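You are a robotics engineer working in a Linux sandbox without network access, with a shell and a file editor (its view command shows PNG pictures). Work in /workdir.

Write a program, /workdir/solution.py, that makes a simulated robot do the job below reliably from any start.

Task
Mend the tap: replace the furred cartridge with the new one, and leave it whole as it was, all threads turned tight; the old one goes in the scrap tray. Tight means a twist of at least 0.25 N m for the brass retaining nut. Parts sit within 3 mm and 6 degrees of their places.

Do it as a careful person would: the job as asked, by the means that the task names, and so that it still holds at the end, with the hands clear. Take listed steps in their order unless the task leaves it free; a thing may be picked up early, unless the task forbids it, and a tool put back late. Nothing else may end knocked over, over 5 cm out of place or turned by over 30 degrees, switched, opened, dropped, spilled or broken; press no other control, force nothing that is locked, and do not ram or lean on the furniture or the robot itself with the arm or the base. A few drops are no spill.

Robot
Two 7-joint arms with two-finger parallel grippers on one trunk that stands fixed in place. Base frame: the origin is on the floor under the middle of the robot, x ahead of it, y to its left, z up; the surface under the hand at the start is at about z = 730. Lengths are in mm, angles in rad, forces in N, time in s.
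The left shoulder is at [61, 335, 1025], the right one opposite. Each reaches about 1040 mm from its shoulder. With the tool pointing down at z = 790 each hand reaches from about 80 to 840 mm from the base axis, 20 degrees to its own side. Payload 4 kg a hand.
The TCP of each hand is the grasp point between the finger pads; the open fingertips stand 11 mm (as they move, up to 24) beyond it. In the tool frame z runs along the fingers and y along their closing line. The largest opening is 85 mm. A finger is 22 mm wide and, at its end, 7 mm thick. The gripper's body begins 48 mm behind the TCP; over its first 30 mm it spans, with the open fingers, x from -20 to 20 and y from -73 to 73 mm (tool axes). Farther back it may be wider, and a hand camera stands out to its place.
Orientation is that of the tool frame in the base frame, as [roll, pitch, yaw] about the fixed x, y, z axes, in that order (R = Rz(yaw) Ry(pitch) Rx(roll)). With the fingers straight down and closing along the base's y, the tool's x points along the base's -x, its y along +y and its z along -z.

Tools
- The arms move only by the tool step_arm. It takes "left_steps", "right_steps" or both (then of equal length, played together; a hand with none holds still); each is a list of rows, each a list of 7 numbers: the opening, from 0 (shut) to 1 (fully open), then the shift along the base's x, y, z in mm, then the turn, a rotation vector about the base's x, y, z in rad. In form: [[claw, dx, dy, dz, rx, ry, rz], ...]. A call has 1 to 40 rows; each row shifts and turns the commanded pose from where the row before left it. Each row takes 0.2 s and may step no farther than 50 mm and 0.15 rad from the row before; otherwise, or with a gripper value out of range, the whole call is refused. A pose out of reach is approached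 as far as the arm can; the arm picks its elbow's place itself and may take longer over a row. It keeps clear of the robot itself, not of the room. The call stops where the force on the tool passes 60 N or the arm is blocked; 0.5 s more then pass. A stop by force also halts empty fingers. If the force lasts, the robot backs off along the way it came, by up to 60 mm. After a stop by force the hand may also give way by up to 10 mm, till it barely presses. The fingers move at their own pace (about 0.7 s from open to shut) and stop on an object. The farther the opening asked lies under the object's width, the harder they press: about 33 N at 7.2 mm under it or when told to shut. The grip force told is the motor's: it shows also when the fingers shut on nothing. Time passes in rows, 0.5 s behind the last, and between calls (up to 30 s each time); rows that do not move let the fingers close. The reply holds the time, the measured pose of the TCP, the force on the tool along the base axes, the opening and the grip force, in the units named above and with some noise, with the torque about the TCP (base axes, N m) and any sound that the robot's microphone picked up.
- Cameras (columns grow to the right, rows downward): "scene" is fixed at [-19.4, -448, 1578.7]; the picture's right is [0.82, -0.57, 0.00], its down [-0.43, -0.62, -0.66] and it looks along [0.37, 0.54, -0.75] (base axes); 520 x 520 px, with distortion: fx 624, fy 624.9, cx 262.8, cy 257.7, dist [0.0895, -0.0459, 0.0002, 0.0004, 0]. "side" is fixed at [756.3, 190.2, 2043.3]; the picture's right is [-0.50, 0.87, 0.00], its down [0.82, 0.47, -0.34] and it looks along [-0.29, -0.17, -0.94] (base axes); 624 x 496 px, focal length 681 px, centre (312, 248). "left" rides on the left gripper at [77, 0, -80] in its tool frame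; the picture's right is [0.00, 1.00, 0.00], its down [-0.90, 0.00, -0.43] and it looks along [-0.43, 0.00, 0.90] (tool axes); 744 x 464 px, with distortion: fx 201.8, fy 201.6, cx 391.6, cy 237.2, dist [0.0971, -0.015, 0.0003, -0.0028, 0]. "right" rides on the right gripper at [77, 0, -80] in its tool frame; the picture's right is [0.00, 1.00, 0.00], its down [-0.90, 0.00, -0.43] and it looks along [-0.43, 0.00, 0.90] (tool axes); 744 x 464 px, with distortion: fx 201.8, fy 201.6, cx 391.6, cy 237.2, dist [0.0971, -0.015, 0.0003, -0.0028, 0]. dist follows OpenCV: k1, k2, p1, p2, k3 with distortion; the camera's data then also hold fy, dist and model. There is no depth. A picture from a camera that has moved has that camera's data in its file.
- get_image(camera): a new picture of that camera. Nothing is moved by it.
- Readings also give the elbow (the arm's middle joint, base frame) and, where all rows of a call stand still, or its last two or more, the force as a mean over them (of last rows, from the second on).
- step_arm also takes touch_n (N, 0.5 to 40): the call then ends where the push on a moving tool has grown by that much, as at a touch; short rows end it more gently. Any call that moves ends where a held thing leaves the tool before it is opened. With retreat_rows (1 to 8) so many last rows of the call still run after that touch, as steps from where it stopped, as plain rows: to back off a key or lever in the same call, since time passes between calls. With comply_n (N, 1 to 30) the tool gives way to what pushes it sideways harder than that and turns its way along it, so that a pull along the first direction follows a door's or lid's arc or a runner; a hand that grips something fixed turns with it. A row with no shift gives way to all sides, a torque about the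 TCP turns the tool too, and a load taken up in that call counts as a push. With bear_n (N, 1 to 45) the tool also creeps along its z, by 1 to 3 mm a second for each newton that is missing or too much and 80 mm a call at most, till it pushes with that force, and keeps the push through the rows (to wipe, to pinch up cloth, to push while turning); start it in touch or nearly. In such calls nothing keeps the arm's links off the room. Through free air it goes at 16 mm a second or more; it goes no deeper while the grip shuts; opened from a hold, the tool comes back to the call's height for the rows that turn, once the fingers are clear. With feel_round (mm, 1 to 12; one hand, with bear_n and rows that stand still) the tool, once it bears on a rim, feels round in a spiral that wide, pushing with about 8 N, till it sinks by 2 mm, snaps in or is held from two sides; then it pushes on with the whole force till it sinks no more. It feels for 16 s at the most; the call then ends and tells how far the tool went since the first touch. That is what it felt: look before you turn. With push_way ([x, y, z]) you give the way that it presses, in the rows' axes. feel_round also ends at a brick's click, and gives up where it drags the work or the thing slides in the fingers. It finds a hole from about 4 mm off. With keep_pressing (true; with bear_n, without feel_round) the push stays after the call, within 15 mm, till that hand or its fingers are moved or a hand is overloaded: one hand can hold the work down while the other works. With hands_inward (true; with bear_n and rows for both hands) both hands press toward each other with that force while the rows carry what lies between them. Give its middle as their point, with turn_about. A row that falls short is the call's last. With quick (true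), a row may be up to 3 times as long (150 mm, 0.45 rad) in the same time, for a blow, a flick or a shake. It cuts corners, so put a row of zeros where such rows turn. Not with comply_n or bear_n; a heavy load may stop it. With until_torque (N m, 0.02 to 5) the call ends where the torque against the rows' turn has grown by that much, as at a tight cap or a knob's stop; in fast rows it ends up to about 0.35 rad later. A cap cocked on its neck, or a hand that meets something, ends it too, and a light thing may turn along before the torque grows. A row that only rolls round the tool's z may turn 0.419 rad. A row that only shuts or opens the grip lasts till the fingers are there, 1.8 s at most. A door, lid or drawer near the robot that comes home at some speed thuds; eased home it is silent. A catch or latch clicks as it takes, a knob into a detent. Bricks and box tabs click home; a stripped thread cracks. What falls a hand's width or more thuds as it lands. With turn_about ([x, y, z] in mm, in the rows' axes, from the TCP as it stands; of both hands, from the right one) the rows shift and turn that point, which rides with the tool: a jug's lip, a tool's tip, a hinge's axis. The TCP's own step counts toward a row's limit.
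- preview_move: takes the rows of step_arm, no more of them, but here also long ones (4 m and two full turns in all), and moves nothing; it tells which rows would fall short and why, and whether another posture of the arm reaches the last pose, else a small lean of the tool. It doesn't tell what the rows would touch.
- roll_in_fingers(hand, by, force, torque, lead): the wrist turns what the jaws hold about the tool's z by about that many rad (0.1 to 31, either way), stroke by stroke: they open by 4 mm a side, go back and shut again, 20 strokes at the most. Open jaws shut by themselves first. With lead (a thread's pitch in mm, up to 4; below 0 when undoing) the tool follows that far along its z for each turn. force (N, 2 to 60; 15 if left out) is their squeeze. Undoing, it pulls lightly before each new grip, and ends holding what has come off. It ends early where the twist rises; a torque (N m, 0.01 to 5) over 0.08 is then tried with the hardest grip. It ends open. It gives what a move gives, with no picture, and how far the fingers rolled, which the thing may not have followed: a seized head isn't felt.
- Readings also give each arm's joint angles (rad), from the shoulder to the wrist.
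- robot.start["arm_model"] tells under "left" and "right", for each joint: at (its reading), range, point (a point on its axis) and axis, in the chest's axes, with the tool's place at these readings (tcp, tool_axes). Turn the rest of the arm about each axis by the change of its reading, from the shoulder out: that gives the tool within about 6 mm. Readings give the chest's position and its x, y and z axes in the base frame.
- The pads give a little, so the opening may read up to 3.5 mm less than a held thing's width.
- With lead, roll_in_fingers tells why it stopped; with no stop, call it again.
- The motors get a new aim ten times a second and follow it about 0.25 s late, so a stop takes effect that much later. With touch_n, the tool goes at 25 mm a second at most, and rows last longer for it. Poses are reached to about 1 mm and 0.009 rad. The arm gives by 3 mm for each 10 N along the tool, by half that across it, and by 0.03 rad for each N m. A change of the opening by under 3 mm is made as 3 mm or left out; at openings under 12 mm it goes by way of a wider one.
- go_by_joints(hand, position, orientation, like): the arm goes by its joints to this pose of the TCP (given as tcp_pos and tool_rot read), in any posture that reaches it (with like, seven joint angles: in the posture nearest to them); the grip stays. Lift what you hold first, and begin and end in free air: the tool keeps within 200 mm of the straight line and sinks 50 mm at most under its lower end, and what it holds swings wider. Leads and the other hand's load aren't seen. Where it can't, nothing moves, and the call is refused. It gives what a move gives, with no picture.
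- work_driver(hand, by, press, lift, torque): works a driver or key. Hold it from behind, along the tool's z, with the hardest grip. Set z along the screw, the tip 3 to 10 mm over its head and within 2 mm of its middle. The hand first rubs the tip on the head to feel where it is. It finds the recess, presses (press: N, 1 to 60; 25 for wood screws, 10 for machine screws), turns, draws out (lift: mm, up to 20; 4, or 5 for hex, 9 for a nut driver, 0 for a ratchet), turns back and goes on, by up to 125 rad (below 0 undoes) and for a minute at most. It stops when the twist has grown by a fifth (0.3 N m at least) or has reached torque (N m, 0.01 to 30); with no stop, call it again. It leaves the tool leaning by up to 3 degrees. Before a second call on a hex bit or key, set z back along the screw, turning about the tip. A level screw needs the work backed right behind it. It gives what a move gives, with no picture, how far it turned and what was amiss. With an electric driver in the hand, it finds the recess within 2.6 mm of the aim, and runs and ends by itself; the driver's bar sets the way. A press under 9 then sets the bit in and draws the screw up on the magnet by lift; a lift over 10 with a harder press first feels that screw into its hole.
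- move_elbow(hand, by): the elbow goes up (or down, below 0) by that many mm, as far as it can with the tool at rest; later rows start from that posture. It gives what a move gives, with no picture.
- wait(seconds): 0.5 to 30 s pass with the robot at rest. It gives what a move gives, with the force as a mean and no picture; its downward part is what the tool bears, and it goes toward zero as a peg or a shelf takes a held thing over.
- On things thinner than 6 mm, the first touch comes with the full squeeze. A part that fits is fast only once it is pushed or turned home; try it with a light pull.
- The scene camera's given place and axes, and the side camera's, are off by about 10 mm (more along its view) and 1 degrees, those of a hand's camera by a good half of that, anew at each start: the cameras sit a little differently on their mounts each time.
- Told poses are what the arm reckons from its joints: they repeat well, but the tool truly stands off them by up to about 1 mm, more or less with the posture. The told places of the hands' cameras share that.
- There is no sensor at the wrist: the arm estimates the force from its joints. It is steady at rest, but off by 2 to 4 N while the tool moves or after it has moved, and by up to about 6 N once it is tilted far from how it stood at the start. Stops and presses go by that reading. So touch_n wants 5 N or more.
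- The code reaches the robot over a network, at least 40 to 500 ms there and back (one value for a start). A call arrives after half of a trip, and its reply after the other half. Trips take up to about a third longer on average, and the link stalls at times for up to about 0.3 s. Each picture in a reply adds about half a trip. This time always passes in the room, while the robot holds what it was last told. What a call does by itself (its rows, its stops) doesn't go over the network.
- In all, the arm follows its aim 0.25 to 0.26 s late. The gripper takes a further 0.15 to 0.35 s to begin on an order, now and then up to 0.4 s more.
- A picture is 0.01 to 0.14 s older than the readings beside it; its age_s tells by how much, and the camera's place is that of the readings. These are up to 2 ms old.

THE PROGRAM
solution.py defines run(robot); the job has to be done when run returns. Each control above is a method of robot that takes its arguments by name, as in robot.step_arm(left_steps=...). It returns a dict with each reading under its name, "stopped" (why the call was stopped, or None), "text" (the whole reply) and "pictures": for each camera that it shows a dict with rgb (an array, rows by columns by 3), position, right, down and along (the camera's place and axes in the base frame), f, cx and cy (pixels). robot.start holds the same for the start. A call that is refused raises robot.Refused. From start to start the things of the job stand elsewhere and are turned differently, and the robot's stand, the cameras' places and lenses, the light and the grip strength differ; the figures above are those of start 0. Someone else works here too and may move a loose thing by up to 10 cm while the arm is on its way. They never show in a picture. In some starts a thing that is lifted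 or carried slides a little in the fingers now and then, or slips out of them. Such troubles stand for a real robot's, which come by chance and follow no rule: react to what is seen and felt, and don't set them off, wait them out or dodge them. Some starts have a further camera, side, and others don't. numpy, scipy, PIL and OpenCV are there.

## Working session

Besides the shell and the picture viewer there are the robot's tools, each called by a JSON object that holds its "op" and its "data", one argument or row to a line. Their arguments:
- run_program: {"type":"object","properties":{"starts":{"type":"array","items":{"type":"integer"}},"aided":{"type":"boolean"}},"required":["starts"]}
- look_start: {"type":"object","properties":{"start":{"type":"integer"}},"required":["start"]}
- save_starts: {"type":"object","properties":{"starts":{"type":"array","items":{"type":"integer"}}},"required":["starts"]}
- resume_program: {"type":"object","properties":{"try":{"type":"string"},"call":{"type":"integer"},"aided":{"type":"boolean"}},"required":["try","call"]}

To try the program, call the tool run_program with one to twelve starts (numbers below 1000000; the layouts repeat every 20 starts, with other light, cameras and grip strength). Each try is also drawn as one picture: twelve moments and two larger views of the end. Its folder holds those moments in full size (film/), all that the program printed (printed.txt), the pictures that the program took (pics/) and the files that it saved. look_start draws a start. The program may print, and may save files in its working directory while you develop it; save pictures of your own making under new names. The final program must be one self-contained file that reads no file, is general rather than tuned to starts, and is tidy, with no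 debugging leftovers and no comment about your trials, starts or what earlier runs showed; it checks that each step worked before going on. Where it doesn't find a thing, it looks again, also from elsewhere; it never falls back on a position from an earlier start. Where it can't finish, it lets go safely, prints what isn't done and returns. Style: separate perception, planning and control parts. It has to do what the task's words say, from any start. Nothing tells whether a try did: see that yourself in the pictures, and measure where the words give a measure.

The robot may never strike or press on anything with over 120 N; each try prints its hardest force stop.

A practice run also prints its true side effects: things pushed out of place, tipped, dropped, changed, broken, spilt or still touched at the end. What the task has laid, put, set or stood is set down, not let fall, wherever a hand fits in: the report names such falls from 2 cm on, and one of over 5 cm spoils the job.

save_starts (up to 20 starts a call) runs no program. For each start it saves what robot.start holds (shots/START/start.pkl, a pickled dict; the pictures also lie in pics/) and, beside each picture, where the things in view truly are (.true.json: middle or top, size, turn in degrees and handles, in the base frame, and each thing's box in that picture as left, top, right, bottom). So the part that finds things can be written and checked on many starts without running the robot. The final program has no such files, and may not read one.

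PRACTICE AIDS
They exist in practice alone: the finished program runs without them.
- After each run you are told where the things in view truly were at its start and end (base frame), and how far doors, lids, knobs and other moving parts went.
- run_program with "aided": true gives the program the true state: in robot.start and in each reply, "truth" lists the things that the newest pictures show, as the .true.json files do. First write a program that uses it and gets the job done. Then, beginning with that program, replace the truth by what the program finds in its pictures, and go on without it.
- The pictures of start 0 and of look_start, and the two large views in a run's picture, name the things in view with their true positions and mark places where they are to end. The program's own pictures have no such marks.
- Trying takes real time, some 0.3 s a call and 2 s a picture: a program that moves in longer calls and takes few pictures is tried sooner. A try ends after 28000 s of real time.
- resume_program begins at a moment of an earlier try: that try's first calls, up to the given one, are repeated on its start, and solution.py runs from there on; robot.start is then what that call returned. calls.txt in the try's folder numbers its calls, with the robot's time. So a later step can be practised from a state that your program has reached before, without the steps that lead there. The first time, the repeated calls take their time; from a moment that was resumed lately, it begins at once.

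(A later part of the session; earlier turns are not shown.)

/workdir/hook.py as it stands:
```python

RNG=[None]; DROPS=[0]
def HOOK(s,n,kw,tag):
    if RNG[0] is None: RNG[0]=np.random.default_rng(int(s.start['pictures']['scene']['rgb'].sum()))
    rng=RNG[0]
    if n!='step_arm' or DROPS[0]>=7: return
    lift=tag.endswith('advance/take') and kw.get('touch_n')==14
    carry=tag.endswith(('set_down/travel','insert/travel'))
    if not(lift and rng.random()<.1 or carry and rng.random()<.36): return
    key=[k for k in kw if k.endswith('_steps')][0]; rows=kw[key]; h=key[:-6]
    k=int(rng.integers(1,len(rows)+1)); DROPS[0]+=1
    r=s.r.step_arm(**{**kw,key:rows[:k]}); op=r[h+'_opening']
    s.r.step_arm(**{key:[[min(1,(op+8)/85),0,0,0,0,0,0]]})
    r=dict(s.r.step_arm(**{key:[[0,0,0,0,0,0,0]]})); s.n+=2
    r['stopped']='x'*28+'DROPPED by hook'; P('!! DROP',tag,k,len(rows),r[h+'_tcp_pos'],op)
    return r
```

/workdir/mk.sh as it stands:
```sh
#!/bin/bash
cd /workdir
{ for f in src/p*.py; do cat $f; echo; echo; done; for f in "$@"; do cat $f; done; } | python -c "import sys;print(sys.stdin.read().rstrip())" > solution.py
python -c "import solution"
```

```bash
cd /workdir && cat src/p6_plan.py src/p7_arm.py
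```

```text
HOVER = 55.0
YAWS = sorted(np.arange(-5, 7) * np.pi / 6, key=abs)
LEANS = (0, 0.3, -0.3, 0.66, -0.66, 0.87)      # above 0 the camera is on the upper side
PULLING_LEAN = 0.66                             # leaves room for the hand that holds the tap down
MEETING = np.array([450.0, 0.0, 1030.0])        # where a part changes hands


@dataclass
class Move:
    """An arm picks a part of some width at a pose of its tool, and leaves it as `put`.

    With no width, the shut fingertips drag the part. With a sequel, the other hand takes it over in mid air.
    """
    arm: "Arm"
    width: float
    pick: Pose
    put: Body = None
    final: bool = False
    sequel: "Move" = None

    @property
    def opening(self):
        return min(self.width + 20, OPEN) if self.width else 0

    def place(self, hold):
        """The tool's pose at the end, if the part has the pose `hold` in its frame."""
        return self.put.pose @ hold.inverse()


def wanting(heights, points):
    """How far these points would have to rise to be above a map of heights."""
    return np.max(heights[cells(points)] - points[:, 2])


def tilted_to(axis, new_axis):
    normal = np.cross(axis, new_axis)
    return turn(normal * np.arctan2(np.linalg.norm(normal), axis @ new_axis) / max(np.linalg.norm(normal), 1e-9))


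class Planner:
    """Plans moves and routes among all things but the part to be moved; with no part, as if the tap were whole."""

    def __init__(self, scene, arms, part=None):
        self.scene, self.arms, self.part = scene, arms, part
        covers = [] if part or TAP not in scene.bodies else [cover.shape.at(scene.seat(cover)) for cover in COVERS]
        relief = scene.relief(scene.others(part) + covers)
        free = scene.bare * (relief < scene.table + 1)
        self.room = cv2.distanceTransform(free.astype(np.uint8), cv2.DIST_L2, 5) * CELL
        relief[scene.tall > 0] = scene.table + 280
        self.close, self.wide = cv2.dilate(relief, disc(3)), cv2.dilate(relief, disc(18))

    def route(self, arm, goal, load=None):
        """Up, across and down to the goal: high with an empty hand, as low as is safe with a load."""
        points = np.concatenate([hand_body(arm.opening if load else arm.claw).skin(), load.skin() if load else NO_POINTS])
        safe = np.maximum(self.wide + 20, self.scene.table + (30 if load else 175))
        path = [arm.aim] + arm.sweep(arm.aim, goal, 25)
        lowest = min(arm.aim.pos[2], goal.pos[2]) if load else 0
        heights = [max(pose.pos[2] + wanting(safe, pose.outward(points)), lowest or pose.pos[2]) for pose in path]
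        path = [pose.raised(max(heights[max(i - 1, 0):i + 2]) - pose.pos[2]) for i, pose in enumerate(path)]
        return [path[0], *path, path[-1], goal]

    def way_down(self, arm, load):
        """A route to just above a free spot where the load can be set down as it is held."""
        body = load.moved(arm.pose)
        for move in self.parkings(Move(arm, arm.opening, arm.pose), body, resting_axis(body)):
            return self.route(arm, move.place(load.pose).raised(40), load)
        return self.route(arm, Pose(self.spots(body.middle(), 50)[0] + UP * 130, arm.aim.rot), load)

    def allows(self, move, pose):
        """Whether the open hand can come down to this pose."""
        return (move.arm.reaches(pose) and move.arm.reaches(self.overhead(pose))
                and wanting(self.close, pose.outward(hand_body(move.opening).skin())) < 0)

    def grasp(self, body, rot, aside):
        """The width gripped and the tool's pose, with the fingertips clear of the faces the part is to rest on."""
        axis = body.pose.rot[:, 2]
        lying = abs(axis[2]) < 0.8
        height, width = self.part.grips[-1 if lying else 0]
        if abs(rot[:, 1] @ axis) > 0.7:
            width = self.part.height()
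        tip = body.pose.outward(UP * height) + rot @ [aside, 0, 9]
        for up in [axis] * bool(lying) + [UP]:
            tip = tip + up * max(0, np.min(body.skin() @ up) + 1.5 - tip @ up + 11 * abs(rot[:, 0] @ up))
        return width, Pose(tip - rot[:, 2] * fingertip(width), rot)

    def picks(self, arms, body, leans=LEANS):
        """The ways to take the part, the plainest first."""
        axis = body.pose.rot[:, 2]
        if self.part.symmetry:
            closings = [way * side for way in body.pose.rot.T[1:] if abs(way[2]) < 0.4 for side in (-1, 1)]
        elif abs(axis[2]) < 0.99:
            closings = [level(heading(axis) + side * np.pi / 2) for side in (-1, 1)]
        else:
            closings = [tilted_to(UP * np.sign(axis[2]), axis) @ level(yaw - np.pi / 2) for yaw in YAWS]
        choices = []
        for arm, closing, lean, aside in itertools.product(arms, closings, leans, (0, 8, -8)):
            flat = level(heading(closing))
            yaw = wrap(heading(closing) + np.pi / 2)
            rot = tilted_to(flat, closing) @ turn(flat * lean) @ attitude(yaw)
            cost = abs(aside) + abs(lean) + 0.1 * abs(yaw) + np.linalg.norm(body.pose.pos - arm.shoulder) / 2000
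            choices.append((cost, Move(arm, *self.grasp(body, rot, aside))))
        return (move for _, move in sorted(choices, key=lambda choice: choice[0]) if self.allows(move, move.pick))

    def spots(self, near, room):
        """Places on the table with that much room round them, first those beside the tap and close to `near`."""
        tap = self.scene.bodies[TAP].pose
        away = [np.linalg.norm((MAP - pos)[..., :2], axis=-1) for pos in (tap.pos, near)]
        toward_edge = np.maximum(-40 - tap.inward(MAP)[..., 0], 0)
        handy = (self.room > room) / (away[0] + 0.6 * away[1] + toward_edge)
        return [spot + UP * self.scene.table for spot in first(50, peaks(handy, 30, 0))]

    def puts(self, move, body, axis, spots):
        """The move with each possible way of ending it at one of the spots, the part's axis tilted as given."""
        hold = move.pick.inverse() @ body.pose
        rot = tilted_to(body.pose.rot[:, 2], axis) @ move.pick.rot
        if -rot[2, 2] < np.cos(0.95):
            return
        own_yaw = heading(rot @ hold.rot[:, 0]) if self.part is LEVER else yaw_and_swing(rot)[0]
        for yaw, spot in itertools.product(YAWS, spots):
            turned = turn(UP * (yaw - own_yaw)) @ rot
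            ended = replace(move, put=body.at(Pose(rot=turned) @ hold).stood(spot))
            if self.allows(ended, ended.place(hold)):
                yield ended

    def parkings(self, move, body, axis):
        """Endings of the move on the bare table: first those with plenty of room, then tighter ones."""
        handy = (spot for spot in self.spots(body.middle(), 60)
                 if self.allows(move, Pose(spot + UP * 30, attitude(0))))
        for room, spots in ((40, list(handy)), (20, self.spots(body.middle(), 40))):
            for ended in self.puts(move, body, axis, spots):
                if self.room[cells(ended.put.skin())].min() >= room:
                    yield ended

    def finishing(self, move, body, goal):
        """Endings of the move at the goal: TAP, TRAY or, for None, upright on the table."""
        axis = body.pose.rot[:, 2]
        if goal is TRAY:
            floor = self.scene.bodies[TRAY].pose.outward(UP * 4)
            yield from self.puts(move, body, resting_axis(body), [floor])
        elif goal is None and axis[2] > 0.8:
            yield from self.parkings(move, body, UP)
        elif goal is TAP and move.pick.rot[:, 2] @ axis < -0.995:
            hold = move.pick.inverse() @ body.pose
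            seat = self.scene.seat(self.part)
            rot = seat.rot if self.part.symmetry else tilted_to(attitude(0) @ hold.rot @ UP, UP) @ attitude(0) @ hold.rot
            ended = replace(move, put=body.at(Pose(seat.pos, rot)))
            if self.allows(ended, ended.place(hold)):
                yield ended

    def righting(self, move, body):
        """Endings of the move that stand the part upright on the table."""
        if abs(body.pose.rot[2, 2]) <= 0.8:
            yield from self.parkings(move, body, UP)
        if body.pose.rot[2, 2] < (0.8 if self.part is LEVER else -0.8):
            yield from self.handovers(move, body)

    def handovers(self, move, body):
        """Endings of the move that show the part's top to the other hand, which takes it and sets it down."""
        taker, hold = self.arms[move.arm is self.arms[0]], move.pick.inverse() @ body.pose
        (height, width), along, crosswise = self.part.grips[0], 0, heading(hold.rot[1])
        if self.part is LEVER:
            (along, height, width), crosswise = LEVER_HANDLE, 0
        for half_turn, spin in itertools.product((0, np.pi), YAWS):
            shown = body.at(Pose(MEETING, turn([-taker.side * np.pi / 2, 0, 0]) @ turn(UP * spin)))
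            grip = Pose([along, 0, height - 9 + fingertip(width)], attitude(crosswise + half_turn))
            giving, taking = replace(move, put=shown), Move(taker, width, shown.pose @ grip)
            if all(arm.reaches(pose) and abs(arm.wound(pose)) < 1.7
                   for arm, pose in ((move.arm, giving.place(hold)), (taker, taking.pick))):
                yield from (replace(giving, sequel=ended) for ended in first(1, self.parkings(taking, shown, UP)))

    def advances(self, arms, body, goal, leans=LEANS):
        """Moves that get the part to its goal, else stand it upright."""
        moves = list(self.picks(arms, body, leans))
        for move in moves:
            yield from (replace(ended, final=True) for ended in first(2, self.finishing(move, body, goal)))
        for move in moves:
            yield from (replace(ended, final=goal is None) for ended in first(2, self.righting(move, body)))

    def drags(self, arms, body):
        """Moves that drag the part clear of what hems it in, the shortest first."""
        ground, foot = self.scene.ground(self.part), body.skin()[:, 2].min()
        flat = body.at(Pose(rot=tilted_to(body.pose.rot[:, 2], resting_axis(body)) @ body.pose.rot))
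        for length, angle in itertools.product((30, 50, 75), YAWS):
            shifts = np.outer([0, 0.5, 1], length * level(angle))
            halfway, put = (flat.stood(np.r_[spot[:2], min(ground[cells(spot)], foot + 3)])
                            for spot in body.middle() + shifts[1:])
            if (wanting(ground, halfway.skin()) > 2 or wanting(self.close, put.skin()) > 2
                    or not self.scene.top[cells(put.skin())].all()):
                continue
            for lean, yaw, arm in itertools.product(LEANS, YAWS, arms):
                rot = turn(level(yaw - np.pi / 2) * lean) @ attitude(yaw)
                tip = body.pose.outward(UP * self.part.height() / 2)
                move = Move(arm, 0, Pose(tip - rot[:, 2] * fingertip(0), rot), put)
                if all(self.allows(move, move.pick.shifted(shift)) for shift in shifts):
                    yield move
                    break

    def plans(self, arms, goal, leans):
        """Moves for `arms`, the best first. If none advances the part, it is shifted to where one does."""
        body = self.scene.bodies[self.part]

        def useful(moves):
            return first(2, (move for move in moves if any(self.advances(self.arms, move.put, goal))))

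        yield from self.advances(arms, body, goal, leans)
        for move in first(6, self.picks(arms, body, leans)):
            yield from useful(self.parkings(move, body, resting_axis(body)))
        if not self.scene.is_on_tap(body):
            yield from useful(self.drags(arms, body))

    def stations(self, move):
        """The main poses that the tool goes through in a move."""
        place = move.place(move.pick.inverse() @ self.scene.bodies[self.part].pose)
        return [self.overhead(move.pick), move.pick, move.pick.raised(HOVER), place.raised(HOVER), place,
                self.overhead(place)]

    def overhead(self, pose):
        return pose.raised(self.scene.table + 215 - pose.pos[2])

    def vantage(self, arm, pose):
        """The pose itself if the hand can be there; else the first such pose above it or toward home."""
        for share in np.linspace(0, 1, 30):
            trial = pose.shifted(share * (arm.home.pos - pose.pos) * [1, 1, 0])
            trial = trial.raised(max(0, wanting(self.wide + 25, trial.outward(hand_body(OPEN).skin()))))
            if arm.reaches(trial) and arm.reaches(self.overhead(trial)):
                return trial
        return arm.home


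def resting_axis(body):
    """The body's axis once it has settled on a level surface."""
    axis = body.pose.rot[:, 2]
    return UP * np.sign(axis[2]) if abs(axis[2]) > 0.8 else level(heading(axis))
class Setback(Exception):
    """A step did not go as planned."""


class Arm:
    """One arm: its reach, its readings and its elementary moves."""

    UPPER, FORE, WRIST = 421.0, 314.0, 310.0

    def __init__(self, robot, hand):
        self.robot, self.hand = robot, hand
        self.side = 1 if hand == "left" else -1
        self.shoulder = np.array([60, 335 * self.side, 1025.0])
        self.home = Pose([480, 335 * self.side, 1080], attitude(0))
        self.claw = OPEN
        self.read(robot.start)
        self.aim = self.pose

    def read(self, reply):
        self.pose = Pose(reply[self.hand + "_tcp_pos"],
                         Rotation.from_euler("xyz", reply[self.hand + "_tool_rot"]).as_matrix())
        self.opening = reply[self.hand + "_opening"]
        self.support = reply[self.hand + "_ft_force"][2]
        self.twist = reply[self.hand + "_wrist_torque"][2]
        self.stopped, self.heard = reply.get("stopped"), str(reply.get("heard"))

    def body(self):
        return hand_body(self.opening).at(self.pose)

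    def bearing(self, pos):
        return heading(pos - self.shoulder)

    def wound(self, pose):
        """How far the hand is turned from pointing its camera away from the shoulder."""
        return wrap(yaw_and_swing(pose.rot)[0] - self.bearing(pose.pos))

    def reaches(self, pose):
        """Whether the pose leaves elbow and wrist well inside their ranges."""
        way = pose.pos - self.WRIST * pose.rot[:, 2] - self.shoulder
        span = np.linalg.norm(way)
        if not 290 < span < 705:
            return False
        droop = np.arccos((span ** 2 + self.FORE ** 2 - self.UPPER ** 2) / (2 * span * self.FORE))
        forearm = turn(level(heading(way) + np.pi / 2) * droop) @ way / span
        return forearm @ pose.rot[:, 2] > np.cos(1.9) and abs(self.wound(pose)) < 2.3

    def sweep(self, start, end, pace=45.0, rate=0.14):
        """Poses in steps of at most `pace` mm and `rate` rad from start to end, without winding the wrist up."""
        (yaw, swing), (yaw2, swing2) = [(self.bearing(pose.pos) + self.wound(pose), yaw_and_swing(pose.rot)[1])
                                        for pose in (start, end)]
        angle = abs(yaw2 - yaw) + np.linalg.norm(swing2 - swing)
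        count = int(max(np.linalg.norm(end.pos - start.pos) / pace, angle / rate)) + 1
        return [Pose(start.pos + share * (end.pos - start.pos),
                     attitude(yaw + share * (yaw2 - yaw), swing + share * (swing2 - swing)))
                for share in np.arange(1, count + 1) / count]

    def path(self, poses, *steps):
        return [pose for start, end in zip([self.aim, *poses], poses) for pose in self.sweep(start, end, *steps)]

    def rows(self, poses):
        return {self.hand + "_steps": [
            [self.claw / OPEN, *map(float, new.pos - old.pos), *map(float, turn_between(old.rot, new.rot))]
            for old, new in zip([self.aim, *poses], poses)]}

    def can_pass(self, poses):
        """Asks the robot whether the arm can go through these poses."""
        return "fall short" not in self.robot.preview_move(**self.rows(self.path(poses, 400, 0.5)))["text"]

    def step(self, poses, **limits):
        """Play these poses as rows. Tells whether they were played to the end."""
        for first in range(0, len(poses), 40):
            batch = poses[first:first + 40]
            self.read(self.robot.step_arm(**self.rows(batch), **limits))
            miss = self.pose.pos - batch[-1].pos
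            arrived = not self.stopped and np.linalg.norm(miss) < 2
            self.aim = Pose(batch[-1].pos + 0.4 * miss, self.pose.rot) if arrived else self.pose
            if self.stopped:
                return False
        return True

    def move(self, *poses, pace=45.0, **limits):
        return self.step(self.path(poses, pace), **limits)

    def travel(self, *poses, **limits):
        """Move through free air."""
        if not self.move(*poses, **limits) or np.linalg.norm(self.pose.pos - poses[-1].pos) > 8:
            raise Setback(f"the {self.hand} hand did not arrive ({self.stopped})")

    def rise(self, height, **limits):
        return self.move(self.aim.raised(height), **limits)

    def feel(self, pose, force=7):
        """Go slowly toward a pose. Tells whether something was touched on the way."""
        return not self.move(pose, pace=3.5, touch_n=force)

    def centre(self, pose):
        """Come within a fraction of a millimetre of standing over that pose."""
        for _ in range(2):
            if np.linalg.norm((self.pose.pos - pose.pos)[:2]) > 0.5:
                self.move(Pose([*pose.pos[:2], self.aim.pos[2]], pose.rot))

    def roll(self, angle, pitch=0.0, **limits):
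        """Turn about the tool's z, anticlockwise as seen from above, following a thread of that pitch."""
        count, rise = int(abs(angle) / 0.4) + 1, pitch * angle / (2 * np.pi)
        return self.step([Pose(self.aim.pos + UP * rise * share, self.aim.rot @ turn(-UP * angle * share))
                          for share in np.arange(1, count + 1) / count], **limits)

    def grip(self, opening):
        self.claw = min(opening, OPEN)
        self.step([self.aim])

    def holds(self, width):
        return self.claw == 0 and -5 < self.opening - width < 3

    def go_home(self):
        """By the joints, into the posture that has the elbow up and the wrist unwound."""
        self.read(self.robot.go_by_joints(hand=self.hand, position=self.home.pos.tolist(),
                                          orientation=[np.pi, 0.0, 0.0], like=[0.0, 0.4, 0.0, 1.5, 0.0, 1.25, 0.0]))
        self.aim = self.pose

    def is_home(self):
        return np.linalg.norm(self.pose.pos - self.home.pos) < 10
```

```bash
cd /workdir && cat src/p8_job.py; cat spy.py
```

```text
class Lost(Exception):
    """The job cannot go on."""


class Job:
    """Takes the tap apart and puts it together again, checking each step."""

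    PITCH, STROKE = 1.5, 4.2        # the nut's thread in mm, and the turn of one stroke in rad
    TIGHT = 0.35                    # the twist in N m that the nut has to have borne
    ASIDES = ((0, 0), (0, 0), (-1.5, 0), (1.5, 0), (0, -1.5), (0, 1.5), (-3, 0), (3, 0))    # aims for a part that snags

    def __init__(self, robot):
        self.robot, self.scene = robot, Scene()
        self.arms = [Arm(robot, "right"), Arm(robot, "left")]
        self.cameras = {}
        self.carrier = self.load = None     # the arm that carries a part, and that part in its tool frame
        self.steadier = None                # the arm that holds the tap down
        self.missing = {}                   # the things that have to be found anew, and where they last were

    # Getting about

    def planner(self, part=None):
        return Planner(self.scene, self.arms, part)

    def travel(self, arm, goal, planner=None):
        planner = planner or self.planner()
        arm.travel(*planner.route(arm, goal, self.load if arm is self.carrier else None))

    def send_home(self, arm):
        if not arm.is_home():
            self.travel(arm, arm.home)
            arm.go_home()

    def other(self, arm):
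        return self.arms[arm is self.arms[0]]

    # Looking

    def picture(self, arm):
        return self.robot.get_image(camera=arm.hand)["pictures"][arm.hand]

    def look(self, arm):
        return self.cameras[arm].view(self.picture(arm), [arm.body(), self.other(arm).body()])

    def look_at(self, point, lean=0.0):
        """A view by the nearer hand from that point, or from as near to it as the hand can get."""
        arm = min(self.arms, key=lambda arm: np.linalg.norm(point - arm.shoulder))
        self.send_home(self.other(arm))
        arm.claw, planner = OPEN, self.planner()
        self.travel(arm, planner.vantage(arm, Pose(point, attitude(0, [0, -lean, 0]))), planner)
        return self.look(arm)

    def calibrate(self, arm):
        """Take pictures of the table till they tell how the hand's camera sits. Gives them as views."""
        pictures, hands = [], []
        for pose in (arm.home, Pose([520, 190 * arm.side, 1090], attitude(0, [0, -0.45, 0])),
                     arm.home.raised(-100), Pose(arm.home.pos, attitude(-0.8 * arm.side))):
            arm.travel(pose)
            pictures.append(self.picture(arm))
            hands.append(arm.body())
            if len(pictures) > 1:
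                self.cameras[arm] = HandCamera(pictures, hands[0].pose, self.scene.table)
                if self.cameras[arm].trusted:
                    break
        arm.travel(arm.home)
        return [self.cameras[arm].view(picture, [hand]) for picture, hand in zip(pictures, hands)]

    def survey(self):
        """Map the table and find what stands on it."""
        for arm in self.arms:
            arm.go_home()
        views = [view for arm in self.arms for view in self.calibrate(arm)]
        self.scene.map_table(views)
        for thing in (TAP, TRAY, BOARD, NEW):
            if not self.scene.spot(thing, views) and thing is not BOARD:
                self.find(thing, np.array([480.0, 0.0, 0.0]))
            if thing is TAP:
                self.scene.map_background()

    def find(self, thing, near):
        """Look for a thing from above that place, then from elsewhere, till close views confirm it."""
        if thing is not TAP:
            self.scene.forget(thing)
        places = [near[:2], (480, 60), (480, -300), (480, 300), (330, -60), (600, -200), (600, 200), near[:2] - (60, 0)]
        for place in places:
            view = self.look_at(np.array([*place, self.scene.table + 250]), 0.3)
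            for body in self.scene.suspects(thing, view):
                above = np.array([*body.middle()[:2], body.skin()[:, 2].max() + 90])
                views = [self.look_at(above + [0, aside, 0]) for aside in (-35, 35)]
                if self.scene.examine(thing, views, body.middle()):
                    return
        raise Lost(f"the {thing.name} is not to be found")

    def sight(self, thing, view):
        """Check that a thing is about where it was, and note where exactly."""
        thing = TAP if thing in self.scene.mounted else thing
        if not self.scene.follow(thing, view):
            self.missing[thing] = self.scene.bodies[thing].middle()
            raise Setback(f"the {thing.name} is not where it was")

    def sight_load(self, part, view):
        """Check that the part is still in the fingers, and note how."""
        arm = self.carrier
        match = self.scene.held(part, self.load.moved(arm.pose), view, arm.pose)
        if match.merit < SURE or arm.opening < 3:
            raise Setback(f"the {part.name} is not in the fingers as it was")
        self.load = match.body.moved(arm.pose.inverse())

    # Taking

    def choose(self, part, goal, arms):
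        """The best move that the robot can make, with the other arm out of its way."""
        fast = self.scene.is_fast(part)
        leans = LEANS if not fast else [0] if part is NUT else [PULLING_LEAN]
        planner = self.planner(part)
        for move in first(30, planner.plans(arms, goal, leans)):
            if not self.steadier:
                self.send_home(self.other(move.arm))
            if move.arm.can_pass(planner.stations(move)[:3 if self.steadier else None]):
                return move, planner
        self.missing[part] = self.scene.bodies[part].middle()
        raise Setback(f"there is no way to move the {part.name}")

    def approach(self, part, goal):
        """Bring a hand over the part, and make sure of the part's place from there. Gives the move to be made."""
        move, planner = self.choose(part, goal, self.arms)
        arm = move.arm
        if self.scene.is_fast(part) and part is not NUT:
            self.send_home(arm)
            self.steady(self.other(arm))
        for _ in range(3):
            arm.claw = move.opening
            self.travel(arm, move.pick.raised(HOVER), planner)
            self.sight(part, self.look(arm))
            move, planner = self.choose(part, goal, [arm])
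            off = arm.pose.inverse() @ move.pick.raised(HOVER)
            if np.linalg.norm(off.pos) < 20 and np.trace(off.rot) > 2.9:
                return move, planner
        self.missing[part] = self.scene.bodies[part].middle()
        raise Setback(f"the {part.name} does not stay put")

    def take(self, part, move):
        """Grip the part, free it if it is fast, and lift it clear."""
        arm, body, fast = move.arm, self.scene.bodies[part], self.scene.is_fast(part)
        self.missing[part] = body.middle()
        arm.claw = move.opening
        arm.travel(move.pick.raised(HOVER - 5))
        arm.travel(move.pick.raised(8), pace=5, touch_n=10)
        arm.travel(move.pick, pace=4, touch_n=10)
        arm.centre(move.pick)
        arm.grip(0)
        if not arm.holds(move.width):
            raise Setback(f"the fingers shut to {arm.opening} mm on the {part.name}")
        match = self.scene.refine(part, body, [self.look(arm)], 6, 0.1)
        if match.merit < LIKELY or np.linalg.norm(match.body.middle() - body.middle()) > 6:
            raise Setback(f"the {part.name} is not between the fingers as it should be")
        load = match.body.moved(arm.pose.inverse())
        if fast and part is NUT:
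            self.unscrew(move)
        elif fast:
            self.pull(part, move)
        self.scene.forget(part)
        arm.travel(arm.aim.raised(self.scene.way_out(load.moved(arm.pose))), pace=5, touch_n=14)
        self.carrier, self.load = arm, load
        self.release_tap()

    def steady(self, arm):
        """Hold the tap's slab down with the shut fingertips, from the arm's own side."""
        arm.claw, rot = 0, attitude(0, [-0.55 * arm.side, 0, 0])

        def post(height):
            tip = self.scene.bodies[TAP].pose.outward(np.array([-46, 48 * arm.side, 26 + height]))
            return Pose(tip - rot[:, 2] * fingertip(0), rot)

        self.travel(arm, post(160))
        self.sight(TAP, self.look(arm))
        self.steadier = arm
        arm.travel(post(160), post(40), post(12))
        if not arm.feel(post(-12), 6):
            raise Setback("the slab was not felt")
        for _ in range(6):
            if arm.support < 14:
                arm.rise(-1.5)

    def release_tap(self):
        """Draw back the hand that holds the tap down."""
        arm, self.steadier = self.steadier, None
        if arm:
            clear = arm.aim.raised(15).backed(200)
            if not arm.move(arm.aim.raised(15), clear):
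                arm.travel(clear)
            self.send_home(arm)

    def pull(self, part, move):
        arm = move.arm
        start = arm.pose.pos[2]
        while arm.holds(move.width) and arm.support > -48 and not arm.stopped:
            arm.rise(2)
            if "pop" in arm.heard or arm.pose.pos[2] - start > 15:
                return
        raise Setback(f"the {part.name} does not come off")

    def regrip(self, move, wound):
        """Let go of the nut, turn the hand till it is wound so far, and grip again."""
        arm = move.arm
        arm.grip(move.opening)
        arm.roll(wound - arm.wound(arm.aim))
        arm.centre(Pose(self.scene.seat(NUT).pos, arm.aim.rot))
        arm.grip(0)

    def unscrew(self, move):
        """Undo the nut stroke by stroke till it follows a light pull."""
        arm = move.arm
        for _ in range(9):
            self.regrip(move, -self.STROKE / 2)
            arm.roll(self.STROKE, self.PITCH)
            height, support = arm.pose.pos[2], arm.support
            arm.rise(4)
            if arm.pose.pos[2] - height > 2.5 and support - arm.support < 5:
                return
            arm.rise(-4)
        raise Setback("the nut does not come off")

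    def drag(self, part, move):
        """Press on the part with the shut fingertips and draw it along. It has to be found anew after that."""
        arm, shift = move.arm, move.put.middle() - self.scene.bodies[part].middle()
        self.missing[part] = move.put.middle()
        arm.travel(move.pick.raised(HOVER - 5))
        if arm.feel(move.pick.raised(-10)):
            arm.rise(-2)
        arm.move(arm.aim.shifted(shift * [1, 1, 0]), pace=5, touch_n=20)
        arm.rise(HOVER, pace=20)

    def hand_over(self, part, move):
        """Pass the part to the other hand, and turn that hand down."""
        giver, taker, pick = move.arm, move.sequel.arm, move.sequel.pick
        giver.travel(giver.aim.raised(MEETING[2] - giver.aim.pos[2]), move.place(self.load.pose))
        self.sight_load(part, self.look(giver))
        giver.travel(move.place(self.load.pose))
        taker.claw = move.sequel.opening
        taker.travel(pick.backed(90))
        if taker.move(pick, pace=5, touch_n=10):
            taker.grip(0)
        leaver = giver if taker.holds(move.sequel.width) else taker
        leaver.grip(leaver.opening + 20)
        if leaver is giver:
            self.carrier, self.load = taker, self.load.moved(taker.pose.inverse() @ giver.pose)
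        leaver.travel(leaver.aim.backed(90), pace=15)
        self.send_home(leaver)
        if leaver is taker:
            raise Setback(f"the other hand did not get hold of the {part.name}")
        taker.travel(Pose(taker.aim.pos, move.sequel.place(self.load.pose).rot))
        match = fit(self.load.moved(taker.pose), [self.look(taker)], [], shifts(3, np.eye(3)))
        self.load = match.body.moved(taker.pose.inverse())

    # Putting down

    def set_down(self, part, move, planner, base):
        """Lower the part till it rests on the table or, if that is the base, in the tray."""
        arm = move.arm
        for _ in range(4):
            self.travel(arm, move.place(self.load.pose).raised(32), planner)
            view = self.look(arm)
            self.sight_load(part, view)
            if base is TRAY:
                before = self.scene.bodies[TRAY].pose.pos
                self.sight(TRAY, view)
                shift = self.scene.bodies[TRAY].pose.pos - before
                move, planner = replace(move, put=move.put.moved(Pose(shift))), self.planner(part)
                if np.linalg.norm(shift) > 12:
                    continue
            place = move.place(self.load.pose)
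            arm.travel(place.raised(26))
            if arm.feel(place.raised(-8)) and abs(arm.pose.pos[2] - place.pos[2]) < 5 and arm.holds(move.width):
                self.open_hand(move)
                self.scene.note(part, move.put.pose)
                return
        raise Setback(f"the {part.name} does not come to rest where it should")

    def open_hand(self, move):
        move.arm.grip(move.opening)
        self.carrier = self.load = None
        move.arm.travel(move.arm.aim.raised(HOVER), pace=20)

    def insert(self, part, move, planner):
        """Line the part up with the tap as both show in one picture, and lower it till it rests."""
        arm = move.arm
        entry = self.scene.way_out(move.put)
        for aside in self.ASIDES:
            before = move.put.pose.pos
            self.travel(arm, move.place(self.load.pose).shifted([-35, 0, entry + 5]), planner)
            view = self.look(arm)
            self.sight_load(part, view)
            self.sight(TAP, view)
            seat, planner = self.scene.seat(part), self.planner(part)
            move = replace(move, put=move.put.at(seat if part.symmetry else Pose(seat.pos, move.put.pose.rot)))
            if np.linalg.norm(seat.pos - before) > 10:
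                continue
            place = move.place(self.load.pose).shifted([*aside, 0])
            arm.travel(place.raised(entry).shifted([-35, 0, 0]), place.raised(entry))
            for height in np.linspace(entry - 10, -5, int(entry / 14) + 2):
                arm.centre(place)
                if all(arm.feel(place.raised(height)) for _ in range(2)):
                    break
            if abs(arm.pose.pos[2] - place.pos[2] - part.proud) < 2.5 and arm.holds(move.width):
                return
            arm.travel(place.raised(entry), pace=5, touch_n=14)
        raise Setback(f"the {part.name} does not go onto the tap")

    def screw(self, move):
        """Run the nut down its thread, then twist it tight."""
        arm = move.arm
        for stroke in range(10):
            self.regrip(move, self.STROKE / 2)
            arm.rise(-1)
            if arm.roll(-self.STROKE, self.PITCH, until_torque=0.45):
                arm.rise(1)
            elif self.tighten(move):
                if stroke < 2:
                    raise Setback("the nut sits cocked on its thread")
                return
        raise Setback("the nut does not get tight")

    def tighten(self, move):
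        """Twist the nut in small steps. Tells whether it bore the twist, judged by what letting go relieves."""
        arm = move.arm
        self.regrip(move, 0)
        slack = arm.twist
        for _ in range(15):
            if arm.twist - slack < self.TIGHT + 0.07:
                arm.roll(-0.025)
        taut = arm.twist
        arm.grip(move.opening)
        return taut - arm.twist > self.TIGHT

    def press(self, arm, part):
        """Press a part home with the fingertips, which are set to clear the spindle."""
        arm.grip(28 if part is DOME else 10)
        top = self.scene.seat(part).pos + UP * (part.height() + fingertip(arm.claw))
        arm.travel(Pose(top + UP * 10, arm.aim.rot))
        if not arm.feel(arm.aim.raised(-16), 6):
            raise Setback(f"the {part.name} was not felt")
        for _ in range(12):
            if "snap" not in arm.heard and arm.support < 46:
                arm.rise(-3)
        clear = Pose(top + UP * 35, arm.aim.rot)
        if not arm.move(clear, pace=12):
            arm.travel(clear)

    def mount(self, part, move, planner):
        """Put the part in its place on the tap, make it fast and look that it sits there."""
        arm = move.arm
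        self.insert(part, move, planner)
        self.carrier = self.load = None
        self.missing[part] = self.scene.seat(part).pos
        self.scene.note(part, self.scene.seat(part))
        if part is NUT:
            self.screw(move)
        self.open_hand(move)
        if part in (DOME, LEVER):
            self.press(arm, part)
        self.scene.mounted.append(part)
        if part is NUT:
            self.send_home(arm)
        self.travel(arm, Pose(self.scene.bodies[TAP].pose.pos + UP * 205, attitude(0)))
        view = self.look(arm)
        self.sight(TAP, view)
        if not self.scene.is_seated(part, view):
            raise Setback(f"the {part.name} does not sit in its place")

    # The job as a whole

    def let_go(self, part):
        """Set down what is still carried, open the hands and take them home."""
        arm = self.carrier
        if arm:
            arm.grip(0)
            if arm.opening > 3:
                planner = self.planner(part)
                arm.move(*planner.way_down(arm, self.load))
                arm.feel(arm.aim.raised(self.scene.table - arm.aim.pos[2]))
            self.missing[part] = arm.pose.pos
        self.carrier = self.load = None
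        for arm in self.arms:
            if arm is not self.steadier and not arm.is_home():
                arm.grip(max(arm.claw, arm.opening + 15))
                arm.rise(HOVER, pace=20)
        self.release_tap()
        for arm in self.arms:
            self.send_home(arm)

    def advance(self, part, goal):
        """Make one move with the part. Tells whether that was the last."""
        for thing in sorted(self.missing, key=lambda thing: thing.seat):
            self.find(thing, self.missing[thing])
            del self.missing[thing]
        move, planner = self.approach(part, goal)
        if not move.width:
            self.drag(part, move)
            return False
        self.take(part, move)
        if move.sequel:
            self.hand_over(part, move)
            move = replace(move.sequel, final=move.final)
        if move.final and goal is TAP:
            self.mount(part, move, planner)
        else:
            self.set_down(part, move, planner, goal if move.final else None)
            self.sight(part, self.look(move.arm))
        del self.missing[part]
        return move.final and (goal is not TRAY or self.scene.is_scrapped(part))

    def bring(self, part, goal):
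        """Get a part to its goal (TAP, TRAY, or None for the table), however often it has to be taken anew."""
        for _ in range(12):
            try:
                if self.advance(part, goal):
                    return
            except (Setback, self.robot.Refused) as setback:
                print(f"Trying again: {setback}")
                with contextlib.suppress(Setback, self.robot.Refused):
                    self.let_go(part)
        raise Lost(f"the {part.name} could not be brought to its place")


def run(robot):
    job = Job(robot)
    steps = ([(part, None, "take off") for part in COVERS] + [(OLD, TRAY, "scrap")]
             + [(part, TAP, "fit") for part in (NEW, *reversed(COVERS))])
    try:
        job.survey()
        while steps:
            job.bring(*steps[0][:2])
            steps.pop(0)
        print("The tap is mended.")
    except (Lost, Setback, robot.Refused) as trouble:
        print(f"Stopped: {trouble}. Not done: " + ", ".join(f"{verb} the {part.name}" for part, _, verb in steps))
    with contextlib.suppress(Setback, robot.Refused):
        for arm in job.arms:
            job.send_home(arm)
import pickle,time,traceback,sys
LOG=[]; T={}; OUT=[]
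TN={LEVER:'chrome tap lever',DOME:'chrome dome cover',LIMITER:'red limiter ring',NUT:'brass retaining nut',PRESSURE_RING:'black pressure ring',OLD:'furred cartridge',NEW:'new cartridge',TAP:'mixer tap body',TRAY:'scrap tray',BOARD:'spares board'}
def P(*a): OUT.append(' '.join(str(x) for x in a))
def where():
    f=sys._getframe(2); n=[]
    while f:
        if f.f_code.co_qualname.startswith('Job.') and '<' not in f.f_code.co_qualname: n.append(f.f_code.co_name)
        f=f.f_back
    return '/'.join(n[::-1][1:] or n)
class Spy:
    def __init__(s,robot): s.r=robot; s.start=robot.start; s.Refused=robot.Refused; s.last=robot.start; s.n=0; s.note(robot.start,'start')
    def note(s,r,tag):
        for t in r.get('truth') or []:
            if 'centre' in t: T[t['name']]=t
        LOG.append((tag,{k:v for k,v in r.items() if k!='text'}))
    def __getattr__(s,n):
        def f(**kw):
            s.n+=1; tag=where()
            r=dict(HOOK(s,n,kw,tag) or getattr(s.r,n)(**kw))
            if n=='get_image': r['reading']={k:v for k,v in s.last.items() if k!='pictures'}; s.note(r,'pic '+tag); P('  #%d pic%d'%(s.n,sum(t.startswith('pic') for t,_ in LOG)-1),tag)
            elif n=='preview_move':
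                if 'fall short' in r['text']: P('  #%d preview'%s.n,r['text'][:200])
            else:
                s.last=r; s.note(r,tag); h=kw.get('hand') or ('left' if 'left_steps' in kw else 'right')
                P('  #%d t%.0f'%(s.n,r['time_s']),tag,h[0],r[h+'_tcp_pos'],'F',r[h+'_ft_force'],'Tz',r[h+'_wrist_torque'][2],'op',r[h+'_opening'],(r['stopped'] or '')[28:70],r.get('heard') or '','REACH' if 'out of reach' in r['text'] else '')
            return r
        return f
def HOOK(s,n,kw,tag): pass
def terr(thing,body):
    t=T.get(TN[thing]); p=thing.shape.points
    return '' if not t else 'err %s tilt %.0f/%s'%(np.round(body.pose.outward((p.min(0)+p.max(0))/2)-t['centre'],1),np.degrees(body.tilt()),t['tilt'])
def wrapm(cls,name,after):
    old=getattr(cls,name)
    def new(self,*a,**k):
        t=time.process_time(); r=old(self,*a,**k); after(self,r,time.process_time()-t,*a); return r
    setattr(cls,name,new)
LAST=[None]
_fit=fit
def fit(*a,**k): m=_fit(*a,**k); LAST.append(m); del LAST[:-9]; return m
ms=lambda m:'m%.2f(e%.2f w%.2f c%.2f s%.2f)'%(m.merit,m.edges,m.worst,m.colours,m.share)
wrapm(Scene,'follow',lambda s,r,t,th,v:P('* follow',th.name,r,ms(LAST[-2] if th is TAP else LAST[-1]),terr(th,s.bodies[th]),'%.0fs'%t))
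wrapm(Scene,'search',lambda s,r,t,th,*a:P('* search',th.name,[ms(m)+' '+str(np.round(m.body.middle())) for m in r[:1]],terr(th,r[0].body) if r else '','%.0fs'%t))
wrapm(Scene,'examine',lambda s,r,t,th,*a:P('* examine',th.name,r,LAST[-1] and ms(LAST[-1]),terr(th,s.bodies[th]) if r else ''))
wrapm(Scene,'held',lambda s,r,t,th,b,v,h:P('* held',th.name,ms(LAST[-8]),'->',ms(r),'moved',np.round(r.body.middle()-b.middle(),1),'%.1fdeg'%np.degrees(np.linalg.norm(turn_between(b.pose.rot,r.body.pose.rot))),terr(th,r.body)))
wrapm(Scene,'is_seated',lambda s,r,t,th,v:P('* seated',th.name,r,ms(LAST[-1]),np.round(LAST[-1].body.pose.pos-s.seat(th).pos,1),T.get(TN[th],{}).get('foot_top_z')))
wrapm(Job,'choose',lambda s,r,t,th,*a:P('* plan',th.name,r[0].arm.hand,np.round(r[0].pick.pos),np.round(np.r_[yaw_and_swing(r[0].pick.rot)][:3],2),'->',np.round(r[0].put.pose.pos),'%.0f'%np.degrees(r[0].put.tilt()),r[0].final,'drag'*(not r[0].width),'handover'*bool(r[0].sequel),'%.1fs'%t))
wrapm(Scene,'refine',lambda s,r,t,th,b,*a:sys._getframe(2).f_code.co_name=='take' and P('* gripped',th.name,'True',ms(r),terr(th,r.body),'moved',np.round(r.body.middle()-b.middle(),1)))
_print=print
def print(*a): P('!!',*a); 'Trying' in a[0] or _print(*[str(x)[:100] for x in a])
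_run=run
def run(robot):
    try: _run(Spy(robot))
    except Exception: P(traceback.format_exc()); _print(traceback.format_exc()[-300:])
    P('cpu',time.process_time())
    pickle.dump(LOG,open('log.pkl','wb')); open('out.txt','w').write('\n'.join(OUT))
```

```bash
cd /workdir && ./mk.sh spy.py hook.py && cat st.py && cat mv.sh && ls runs | tail -3 && df -h . | tail -1
```

```text
import re,sys,glob,collections,numpy as np
D=collections.defaultdict(list)
for f in sorted(sum([glob.glob(f'/workdir/runs/{r}*/out.txt') for r in sys.argv[1:]],[])):
    tag=''
    for l in open(f):
        m=re.match(r'\s+#\d+ pic\d+ (\S+)',l)
        if m: tag=[x for x in m[1].split('/') if x not in('look','picture','advance','look_at')]; tag=tag[-1] if tag else 'after'
        m=re.match(r'\* (follow|held|seated|examine|gripped) (.*?) (True|False|m\d).*m(-?[\d.]+)\(e(\S+) w(\S+) c(\S+) s([\d.]+)\)(.*)',l)
        if m:
            e=re.search(r'err \[(.*?)\]',m[9]) or re.search(r'\[(.*?)\]',m[9]); e=[float(x) for x in e[1].split()] if e else [np.nan]*3
            D[m[1],m[2],tag].append([float(m[i]) for i in range(4,9)]+e)
for k,v in sorted(D.items()):
    v=np.array(v); print('%-44s n%-3d m%.2f/%.2f e%.2f w%.2f c%.2f s%.2f'%(' '.join(k),len(v),v[:,0].min(),np.median(v[:,0]),*v[:,1:5].min(0)),'mean',np.round(np.nanmean(v[:,5:],0),1),'max',np.round(np.nanmax(np.abs(v[:,5:]),0),1))
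for f in $(ls /workdir/runs/$1*/out.txt); do python - $f <<'P'
import re,sys
f=sys.argv[1]; prev=''
for l in open(f):
    m=re.match(r'\* held (.*?) m(\S+?)\(.*-> m(\S+?)\(.*moved \[(.*?)\] (\S+)deg (.*)',l)
    if m and (max(abs(float(x)) for x in m[4].split())>1.6 or float(m[5])>2 or float(m[3])<.33): print(f.split('/')[-2],m[1],m[2],m[3],m[4],m[5],m[6])
    if 'left the tool' in l and '#' in l and 'press' not in l: print(f.split('/')[-2],l.strip()[:110])
P
done
028_start116
029_start122
030_start122
/dev/vda        252G  7.7G   74G  10% /
```

{"op": "run_program", "data": {
  "starts": [124,125,126,127,128,129,130,131],
  "aided": true
}}

```text
start 124: the program ran to its end; ended at 717 s after 353 calls; force stops 0; side effects: none; picture: runs/031_start124/film.png
truly, at the start (base frame, mm): new cartridge middle [465.0, 299.0, 769.0], turned 154.0 degrees; chrome dome cover middle [631.0, -70.0, 845.0], turned -90.0 degrees; chrome tap lever middle [600.0, -70.0, 881.0], turned -90.0 degrees; scrap tray top [513.0, -376.0, 734.0], turned -56.0 degrees; scrap tray middle [513.0, -376.0, 744.0], turned -56.0 degrees; mixer tap body middle [615.0, -70.0, 783.0], turned -90.0 degrees; spares board middle [543.0, 158.0, 734.0], turned -80.0 degrees
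truly, at the end (base frame, mm): new cartridge middle [465.0, 299.0, 769.0], turned 154.0 degrees; black pressure ring middle [551.0, -116.0, 747.0], turned 94.0 degrees; red limiter ring middle [492.0, -3.0, 734.0], turned -63.0 degrees; brass retaining nut middle [473.0, -167.0, 742.0], turned -109.0 degrees; chrome dome cover middle [651.0, -309.0, 752.0], turned -90.0 degrees; chrome tap lever middle [610.0, -205.0, 743.0], turned -92.0 degrees; furred cartridge middle [631.0, -70.0, 841.0], turned -89.0 degrees; scrap tray top [513.0, -376.0, 734.0], turned -56.0 degrees; scrap tray middle [513.0, -376.0, 744.0], turned -56.0 degrees; spares board middle [543.0, 158.0, 734.0], turned -80.0 degrees; mixer tap body middle [615.0, -70.0, 783.0], turned -89.0 degrees
Stopped: the pressure ring could not be brought to its place. Not done: take off the pressure ring,

start 125: the program ran to its end; ended at 1515 s after 787 calls; force stops 0; side effects: none; picture: runs/031_start125/film.png
truly, at the start (base frame, mm): new cartridge middle [537.0, 193.0, 747.0], turned 104.0 degrees; chrome dome cover middle [531.0, -70.0, 845.0], turned -90.0 degrees; chrome tap lever middle [500.0, -70.0, 881.0], turned -90.0 degrees; scrap tray top [531.0, -312.0, 734.0], turned -123.0 degrees; spares board middle [424.0, 217.0, 734.0], turned -78.0 degrees; mixer tap body middle [515.0, -70.0, 783.0], turned -90.0 degrees; scrap tray middle [531.0, -312.0, 744.0], turned -123.0 degrees
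truly, at the end (base frame, mm): new cartridge middle [532.0, -70.0, 841.0], turned -80.0 degrees; red limiter ring middle [295.0, -353.0, 734.0], turned 48.0 degrees; brass retaining nut middle [532.0, -70.0, 838.0], turned -118.0 degrees; chrome dome cover middle [376.0, 18.0, 752.0], turned -90.0 degrees; chrome tap lever middle [512.0, 70.0, 743.0], turned -93.0 degrees; furred cartridge middle [535.0, -315.0, 773.0], turned -98.0 degrees; scrap tray top [535.0, -315.0, 734.0], turned -125.0 degrees; scrap tray middle [535.0, -315.0, 744.0], turned -125.0 degrees; spares board middle [424.0, 217.0, 734.0], turned -78.0 degrees; mixer tap body middle [516.0, -70.0, 783.0], turned -90.0 degrees
Stopped: the limiter ring could not be brought to its place. Not done: fit the limiter ring, fit the

start 126: the program ran to its end; ended at 1071 s after 592 calls; force stops 0; side effects: none; picture: runs/031_start126/film.png
truly, at the start (base frame, mm): new cartridge middle [419.0, 389.0, 769.0], turned -72.0 degrees; chrome dome cover middle [431.0, -20.0, 845.0], turned -90.0 degrees; chrome tap lever middle [400.0, -20.0, 881.0], turned -90.0 degrees; scrap tray top [303.0, -336.0, 734.0], turned -86.0 degrees; scrap tray middle [303.0, -336.0, 744.0], turned -86.0 degrees; mixer tap leaflet middle [719.0, -120.0, 863.0], turned -82.0 degrees; mixer tap body middle [415.0, -20.0, 783.0], turned -90.0 degrees; spares board middle [401.0, 287.0, 734.0], turned -105.0 degrees
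truly, at the end (base frame, mm): new cartridge middle [431.0, -21.0, 841.0], turned -73.0 degrees; chrome dome cover middle [431.0, -21.0, 845.0], turned -65.0 degrees; chrome tap lever middle [399.0, -20.0, 881.0], turned -91.0 degrees; furred cartridge middle [303.0, -336.0, 773.0], turned 150.0 degrees; scrap tray top [303.0, -336.0, 734.0], turned -86.0 degrees; spares board middle [401.0, 287.0, 734.0], turned -105.0 degrees; scrap tray middle [303.0, -336.0, 744.0], turned -86.0 degrees; mixer tap leaflet middle [719.0, -120.0, 863.0], turned -82.0 degrees
The tap is mended.

start 127: the program ran to its end; ended at 1162 s after 601 calls; force stops 0; side effects: none; picture: runs/031_start127/film.png
truly, at the start (base frame, mm): new cartridge middle [374.0, 402.0, 777.0], turned -66.0 degrees; chrome dome cover middle [481.0, 80.0, 845.0], turned -90.0 degrees; chrome tap lever middle [450.0, 80.0, 881.0], turned -90.0 degrees; scrap tray top [387.0, -233.0, 734.0], turned -97.0 degrees; mixer tap body middle [465.0, 80.0, 783.0], turned -90.0 degrees; spares board middle [406.0, 396.0, 734.0], turned -100.0 degrees; scrap tray middle [387.0, -233.0, 744.0], turned -97.0 degrees
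truly, at the end (base frame, mm): new cartridge middle [482.0, 80.0, 841.0], turned -58.0 degrees; chrome dome cover middle [481.0, 80.0, 845.0], turned -95.0 degrees; chrome tap lever middle [450.0, 80.0, 881.0], turned -90.0 degrees; furred cartridge middle [387.0, -233.0, 773.0], turned -90.0 degrees; scrap tray top [387.0, -233.0, 734.0], turned -97.0 degrees; spares board middle [406.0, 396.0, 734.0], turned -100.0 degrees; scrap tray middle [387.0, -233.0, 744.0], turned -97.0 degrees; mixer tap body middle [465.0, 80.0, 783.0], turned -90.0 degrees; mixer tap leaflet middle [781.0, 145.0, 863.0], turned -100.0 degrees
The tap is mended.

start 128: the program ran to its end; ended at 1110 s after 261 calls; force stops 0; side effects: none; picture: runs/031_start128/film.png
truly, at the start (base frame, mm): new cartridge middle [576.0, 320.0, 769.0], turned -19.0 degrees; chrome dome cover middle [531.0, 80.0, 845.0], turned -90.0 degrees; chrome tap lever middle [500.0, 80.0, 881.0], turned -90.0 degrees; scrap tray top [465.0, -201.0, 734.0], turned -54.0 degrees; spares board middle [455.0, 322.0, 734.0], turned -63.0 degrees; mixer tap body middle [515.0, 80.0, 783.0], turned -90.0 degrees; scrap tray middle [465.0, -201.0, 744.0], turned -54.0 degrees
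truly, at the end (base frame, mm): new cartridge middle [576.0, 320.0, 769.0], turned -19.0 degrees; red limiter ring middle [531.0, 80.0, 855.0], turned -90.0 degrees; chrome dome cover middle [531.0, 80.0, 845.0], turned -90.0 degrees; chrome tap lever middle [535.0, 13.0, 763.0], turned -93.0 degrees; furred cartridge middle [531.0, 80.0, 841.0], turned -90.0 degrees; scrap tray top [465.0, -201.0, 734.0], turned -54.0 degrees; spares board middle [455.0, 322.0, 734.0], turned -63.0 degrees; scrap tray middle [465.0, -201.0, 744.0], turned -54.0 degrees; mixer tap body middle [515.0, 80.0, 783.0], turned -90.0 degrees
Stopped: the lever could not be brought to its place. Not done: take off the lever, take off the dom

start 129: the program ran to its end; ended at 358 s after 159 calls; force stops 0; side effects: mt limiter on the floor; picture: runs/031_start129/film.png
truly, at the start (base frame, mm): new cartridge middle [373.0, 127.0, 769.0], turned -105.0 degrees; chrome dome cover middle [531.0, -120.0, 845.0], turned -90.0 degrees; chrome tap lever middle [500.0, -120.0, 881.0], turned -90.0 degrees; scrap tray top [549.0, -430.0, 734.0], turned -100.0 degrees; scrap tray middle [549.0, -430.0, 744.0], turned -100.0 degrees; spares board middle [513.0, 153.0, 734.0], turned -68.0 degrees; mixer tap leaflet middle [778.0, -19.0, 863.0], turned -93.0 degrees; mixer tap body middle [515.0, -120.0, 783.0], turned -90.0 degrees
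truly, at the end (base frame, mm): new cartridge middle [373.0, 127.0, 769.0], turned -105.0 degrees; brass retaining nut middle [531.0, -120.0, 838.0], turned -90.0 degrees; chrome dome cover middle [580.0, 45.0, 752.0], turned -90.0 degrees; chrome tap lever middle [481.0, -258.0, 743.0], turned -90.0 degrees; furred cartridge middle [531.0, -120.0, 841.0], turned -90.0 degrees; scrap tray top [549.0, -430.0, 734.0], turned -100.0 degrees; scrap tray middle [549.0, -430.0, 744.0], turned -100.0 degrees; mixer tap body middle [515.0, -120.0, 783.0], turned -90.0 degrees; spares board middle [513.0, 153.0, 734.0], turned -68.0 degrees
Stopped: the limiter ring is not to be found. Not done: take off the limiter ring, take off the reta

start 130: the program ran to its end; ended at 820 s after 372 calls; force stops 0; side effects: none; picture: runs/031_start130/film.png
truly, at the start (base frame, mm): new cartridge middle [417.0, 271.0, 777.0], turned 142.0 degrees; chrome dome cover middle [581.0, -20.0, 845.0], turned -90.0 degrees; chrome tap lever middle [550.0, -20.0, 881.0], turned -90.0 degrees; scrap tray top [609.0, -295.0, 734.0], turned -89.0 degrees; spares board middle [478.0, 246.0, 734.0], turned -69.0 degrees; scrap tray middle [609.0, -295.0, 744.0], turned -89.0 degrees; mixer tap body middle [565.0, -20.0, 783.0], turned -90.0 degrees; mixer tap leaflet middle [862.0, -95.0, 863.0], turned -82.0 degrees
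truly, at the end (base frame, mm): new cartridge middle [417.0, 271.0, 777.0], turned 142.0 degrees; black pressure ring middle [662.0, -154.0, 734.0], turned -90.0 degrees; red limiter ring middle [580.0, -156.0, 734.0], turned -90.0 degrees; brass retaining nut middle [470.0, -176.0, 742.0], turned -99.0 degrees; chrome dome cover middle [412.0, 41.0, 752.0], turned -90.0 degrees; chrome tap lever middle [526.0, 117.0, 743.0], turned -91.0 degrees; furred cartridge middle [433.0, -87.0, 769.0], turned -79.0 degrees; scrap tray top [609.0, -295.0, 734.0], turned -89.0 degrees; spares board middle [478.0, 246.0, 734.0], turned -69.0 degrees; scrap tray middle [609.0, -295.0, 744.0], turned -89.0 degrees
Stopped: the furred cartridge is not to be found. Not done: scrap the furred cartridge, fit the new

start 131: the program ran to its end; ended at 757 s after 290 calls; force stops 0; side effects: mt nut on the floor; picture: runs/031_start131/film.png
truly, at the start (base frame, mm): new cartridge middle [308.0, 319.0, 769.0], turned -158.0 degrees; chrome dome cover middle [481.0, -20.0, 845.0], turned -90.0 degrees; chrome tap lever middle [450.0, -20.0, 881.0], turned -90.0 degrees; scrap tray top [337.0, -271.0, 734.0], turned -76.0 degrees; spares board middle [509.0, 208.0, 734.0], turned -91.0 degrees; mixer tap body middle [465.0, -20.0, 783.0], turned -90.0 degrees; scrap tray middle [337.0, -271.0, 744.0], turned -76.0 degrees; mixer tap leaflet middle [734.0, -117.0, 863.0], turned -83.0 degrees
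truly, at the end (base frame, mm): new cartridge middle [308.0, 319.0, 769.0], turned -158.0 degrees; black pressure ring middle [481.0, -19.0, 843.0], turned -90.0 degrees; red limiter ring middle [451.0, -225.0, 734.0], turned -90.0 degrees; chrome dome cover middle [349.0, 108.0, 752.0], turned -123.0 degrees; chrome tap lever middle [461.0, -155.0, 743.0], turned -93.0 degrees; furred cartridge middle [481.0, -19.0, 841.0], turned -89.0 degrees; scrap tray top [337.0, -271.0, 734.0], turned -76.0 degrees; spares board middle [509.0, 208.0, 734.0], turned -91.0 degrees; scrap tray middle [337.0, -271.0, 744.0], turned -76.0 degrees; mixer tap leaflet middle [734.0, -117.0, 863.0], turned -83.0 degrees
Stopped: the retaining nut is not to be found. Not done: take off the retaining nut, take off the pr
```

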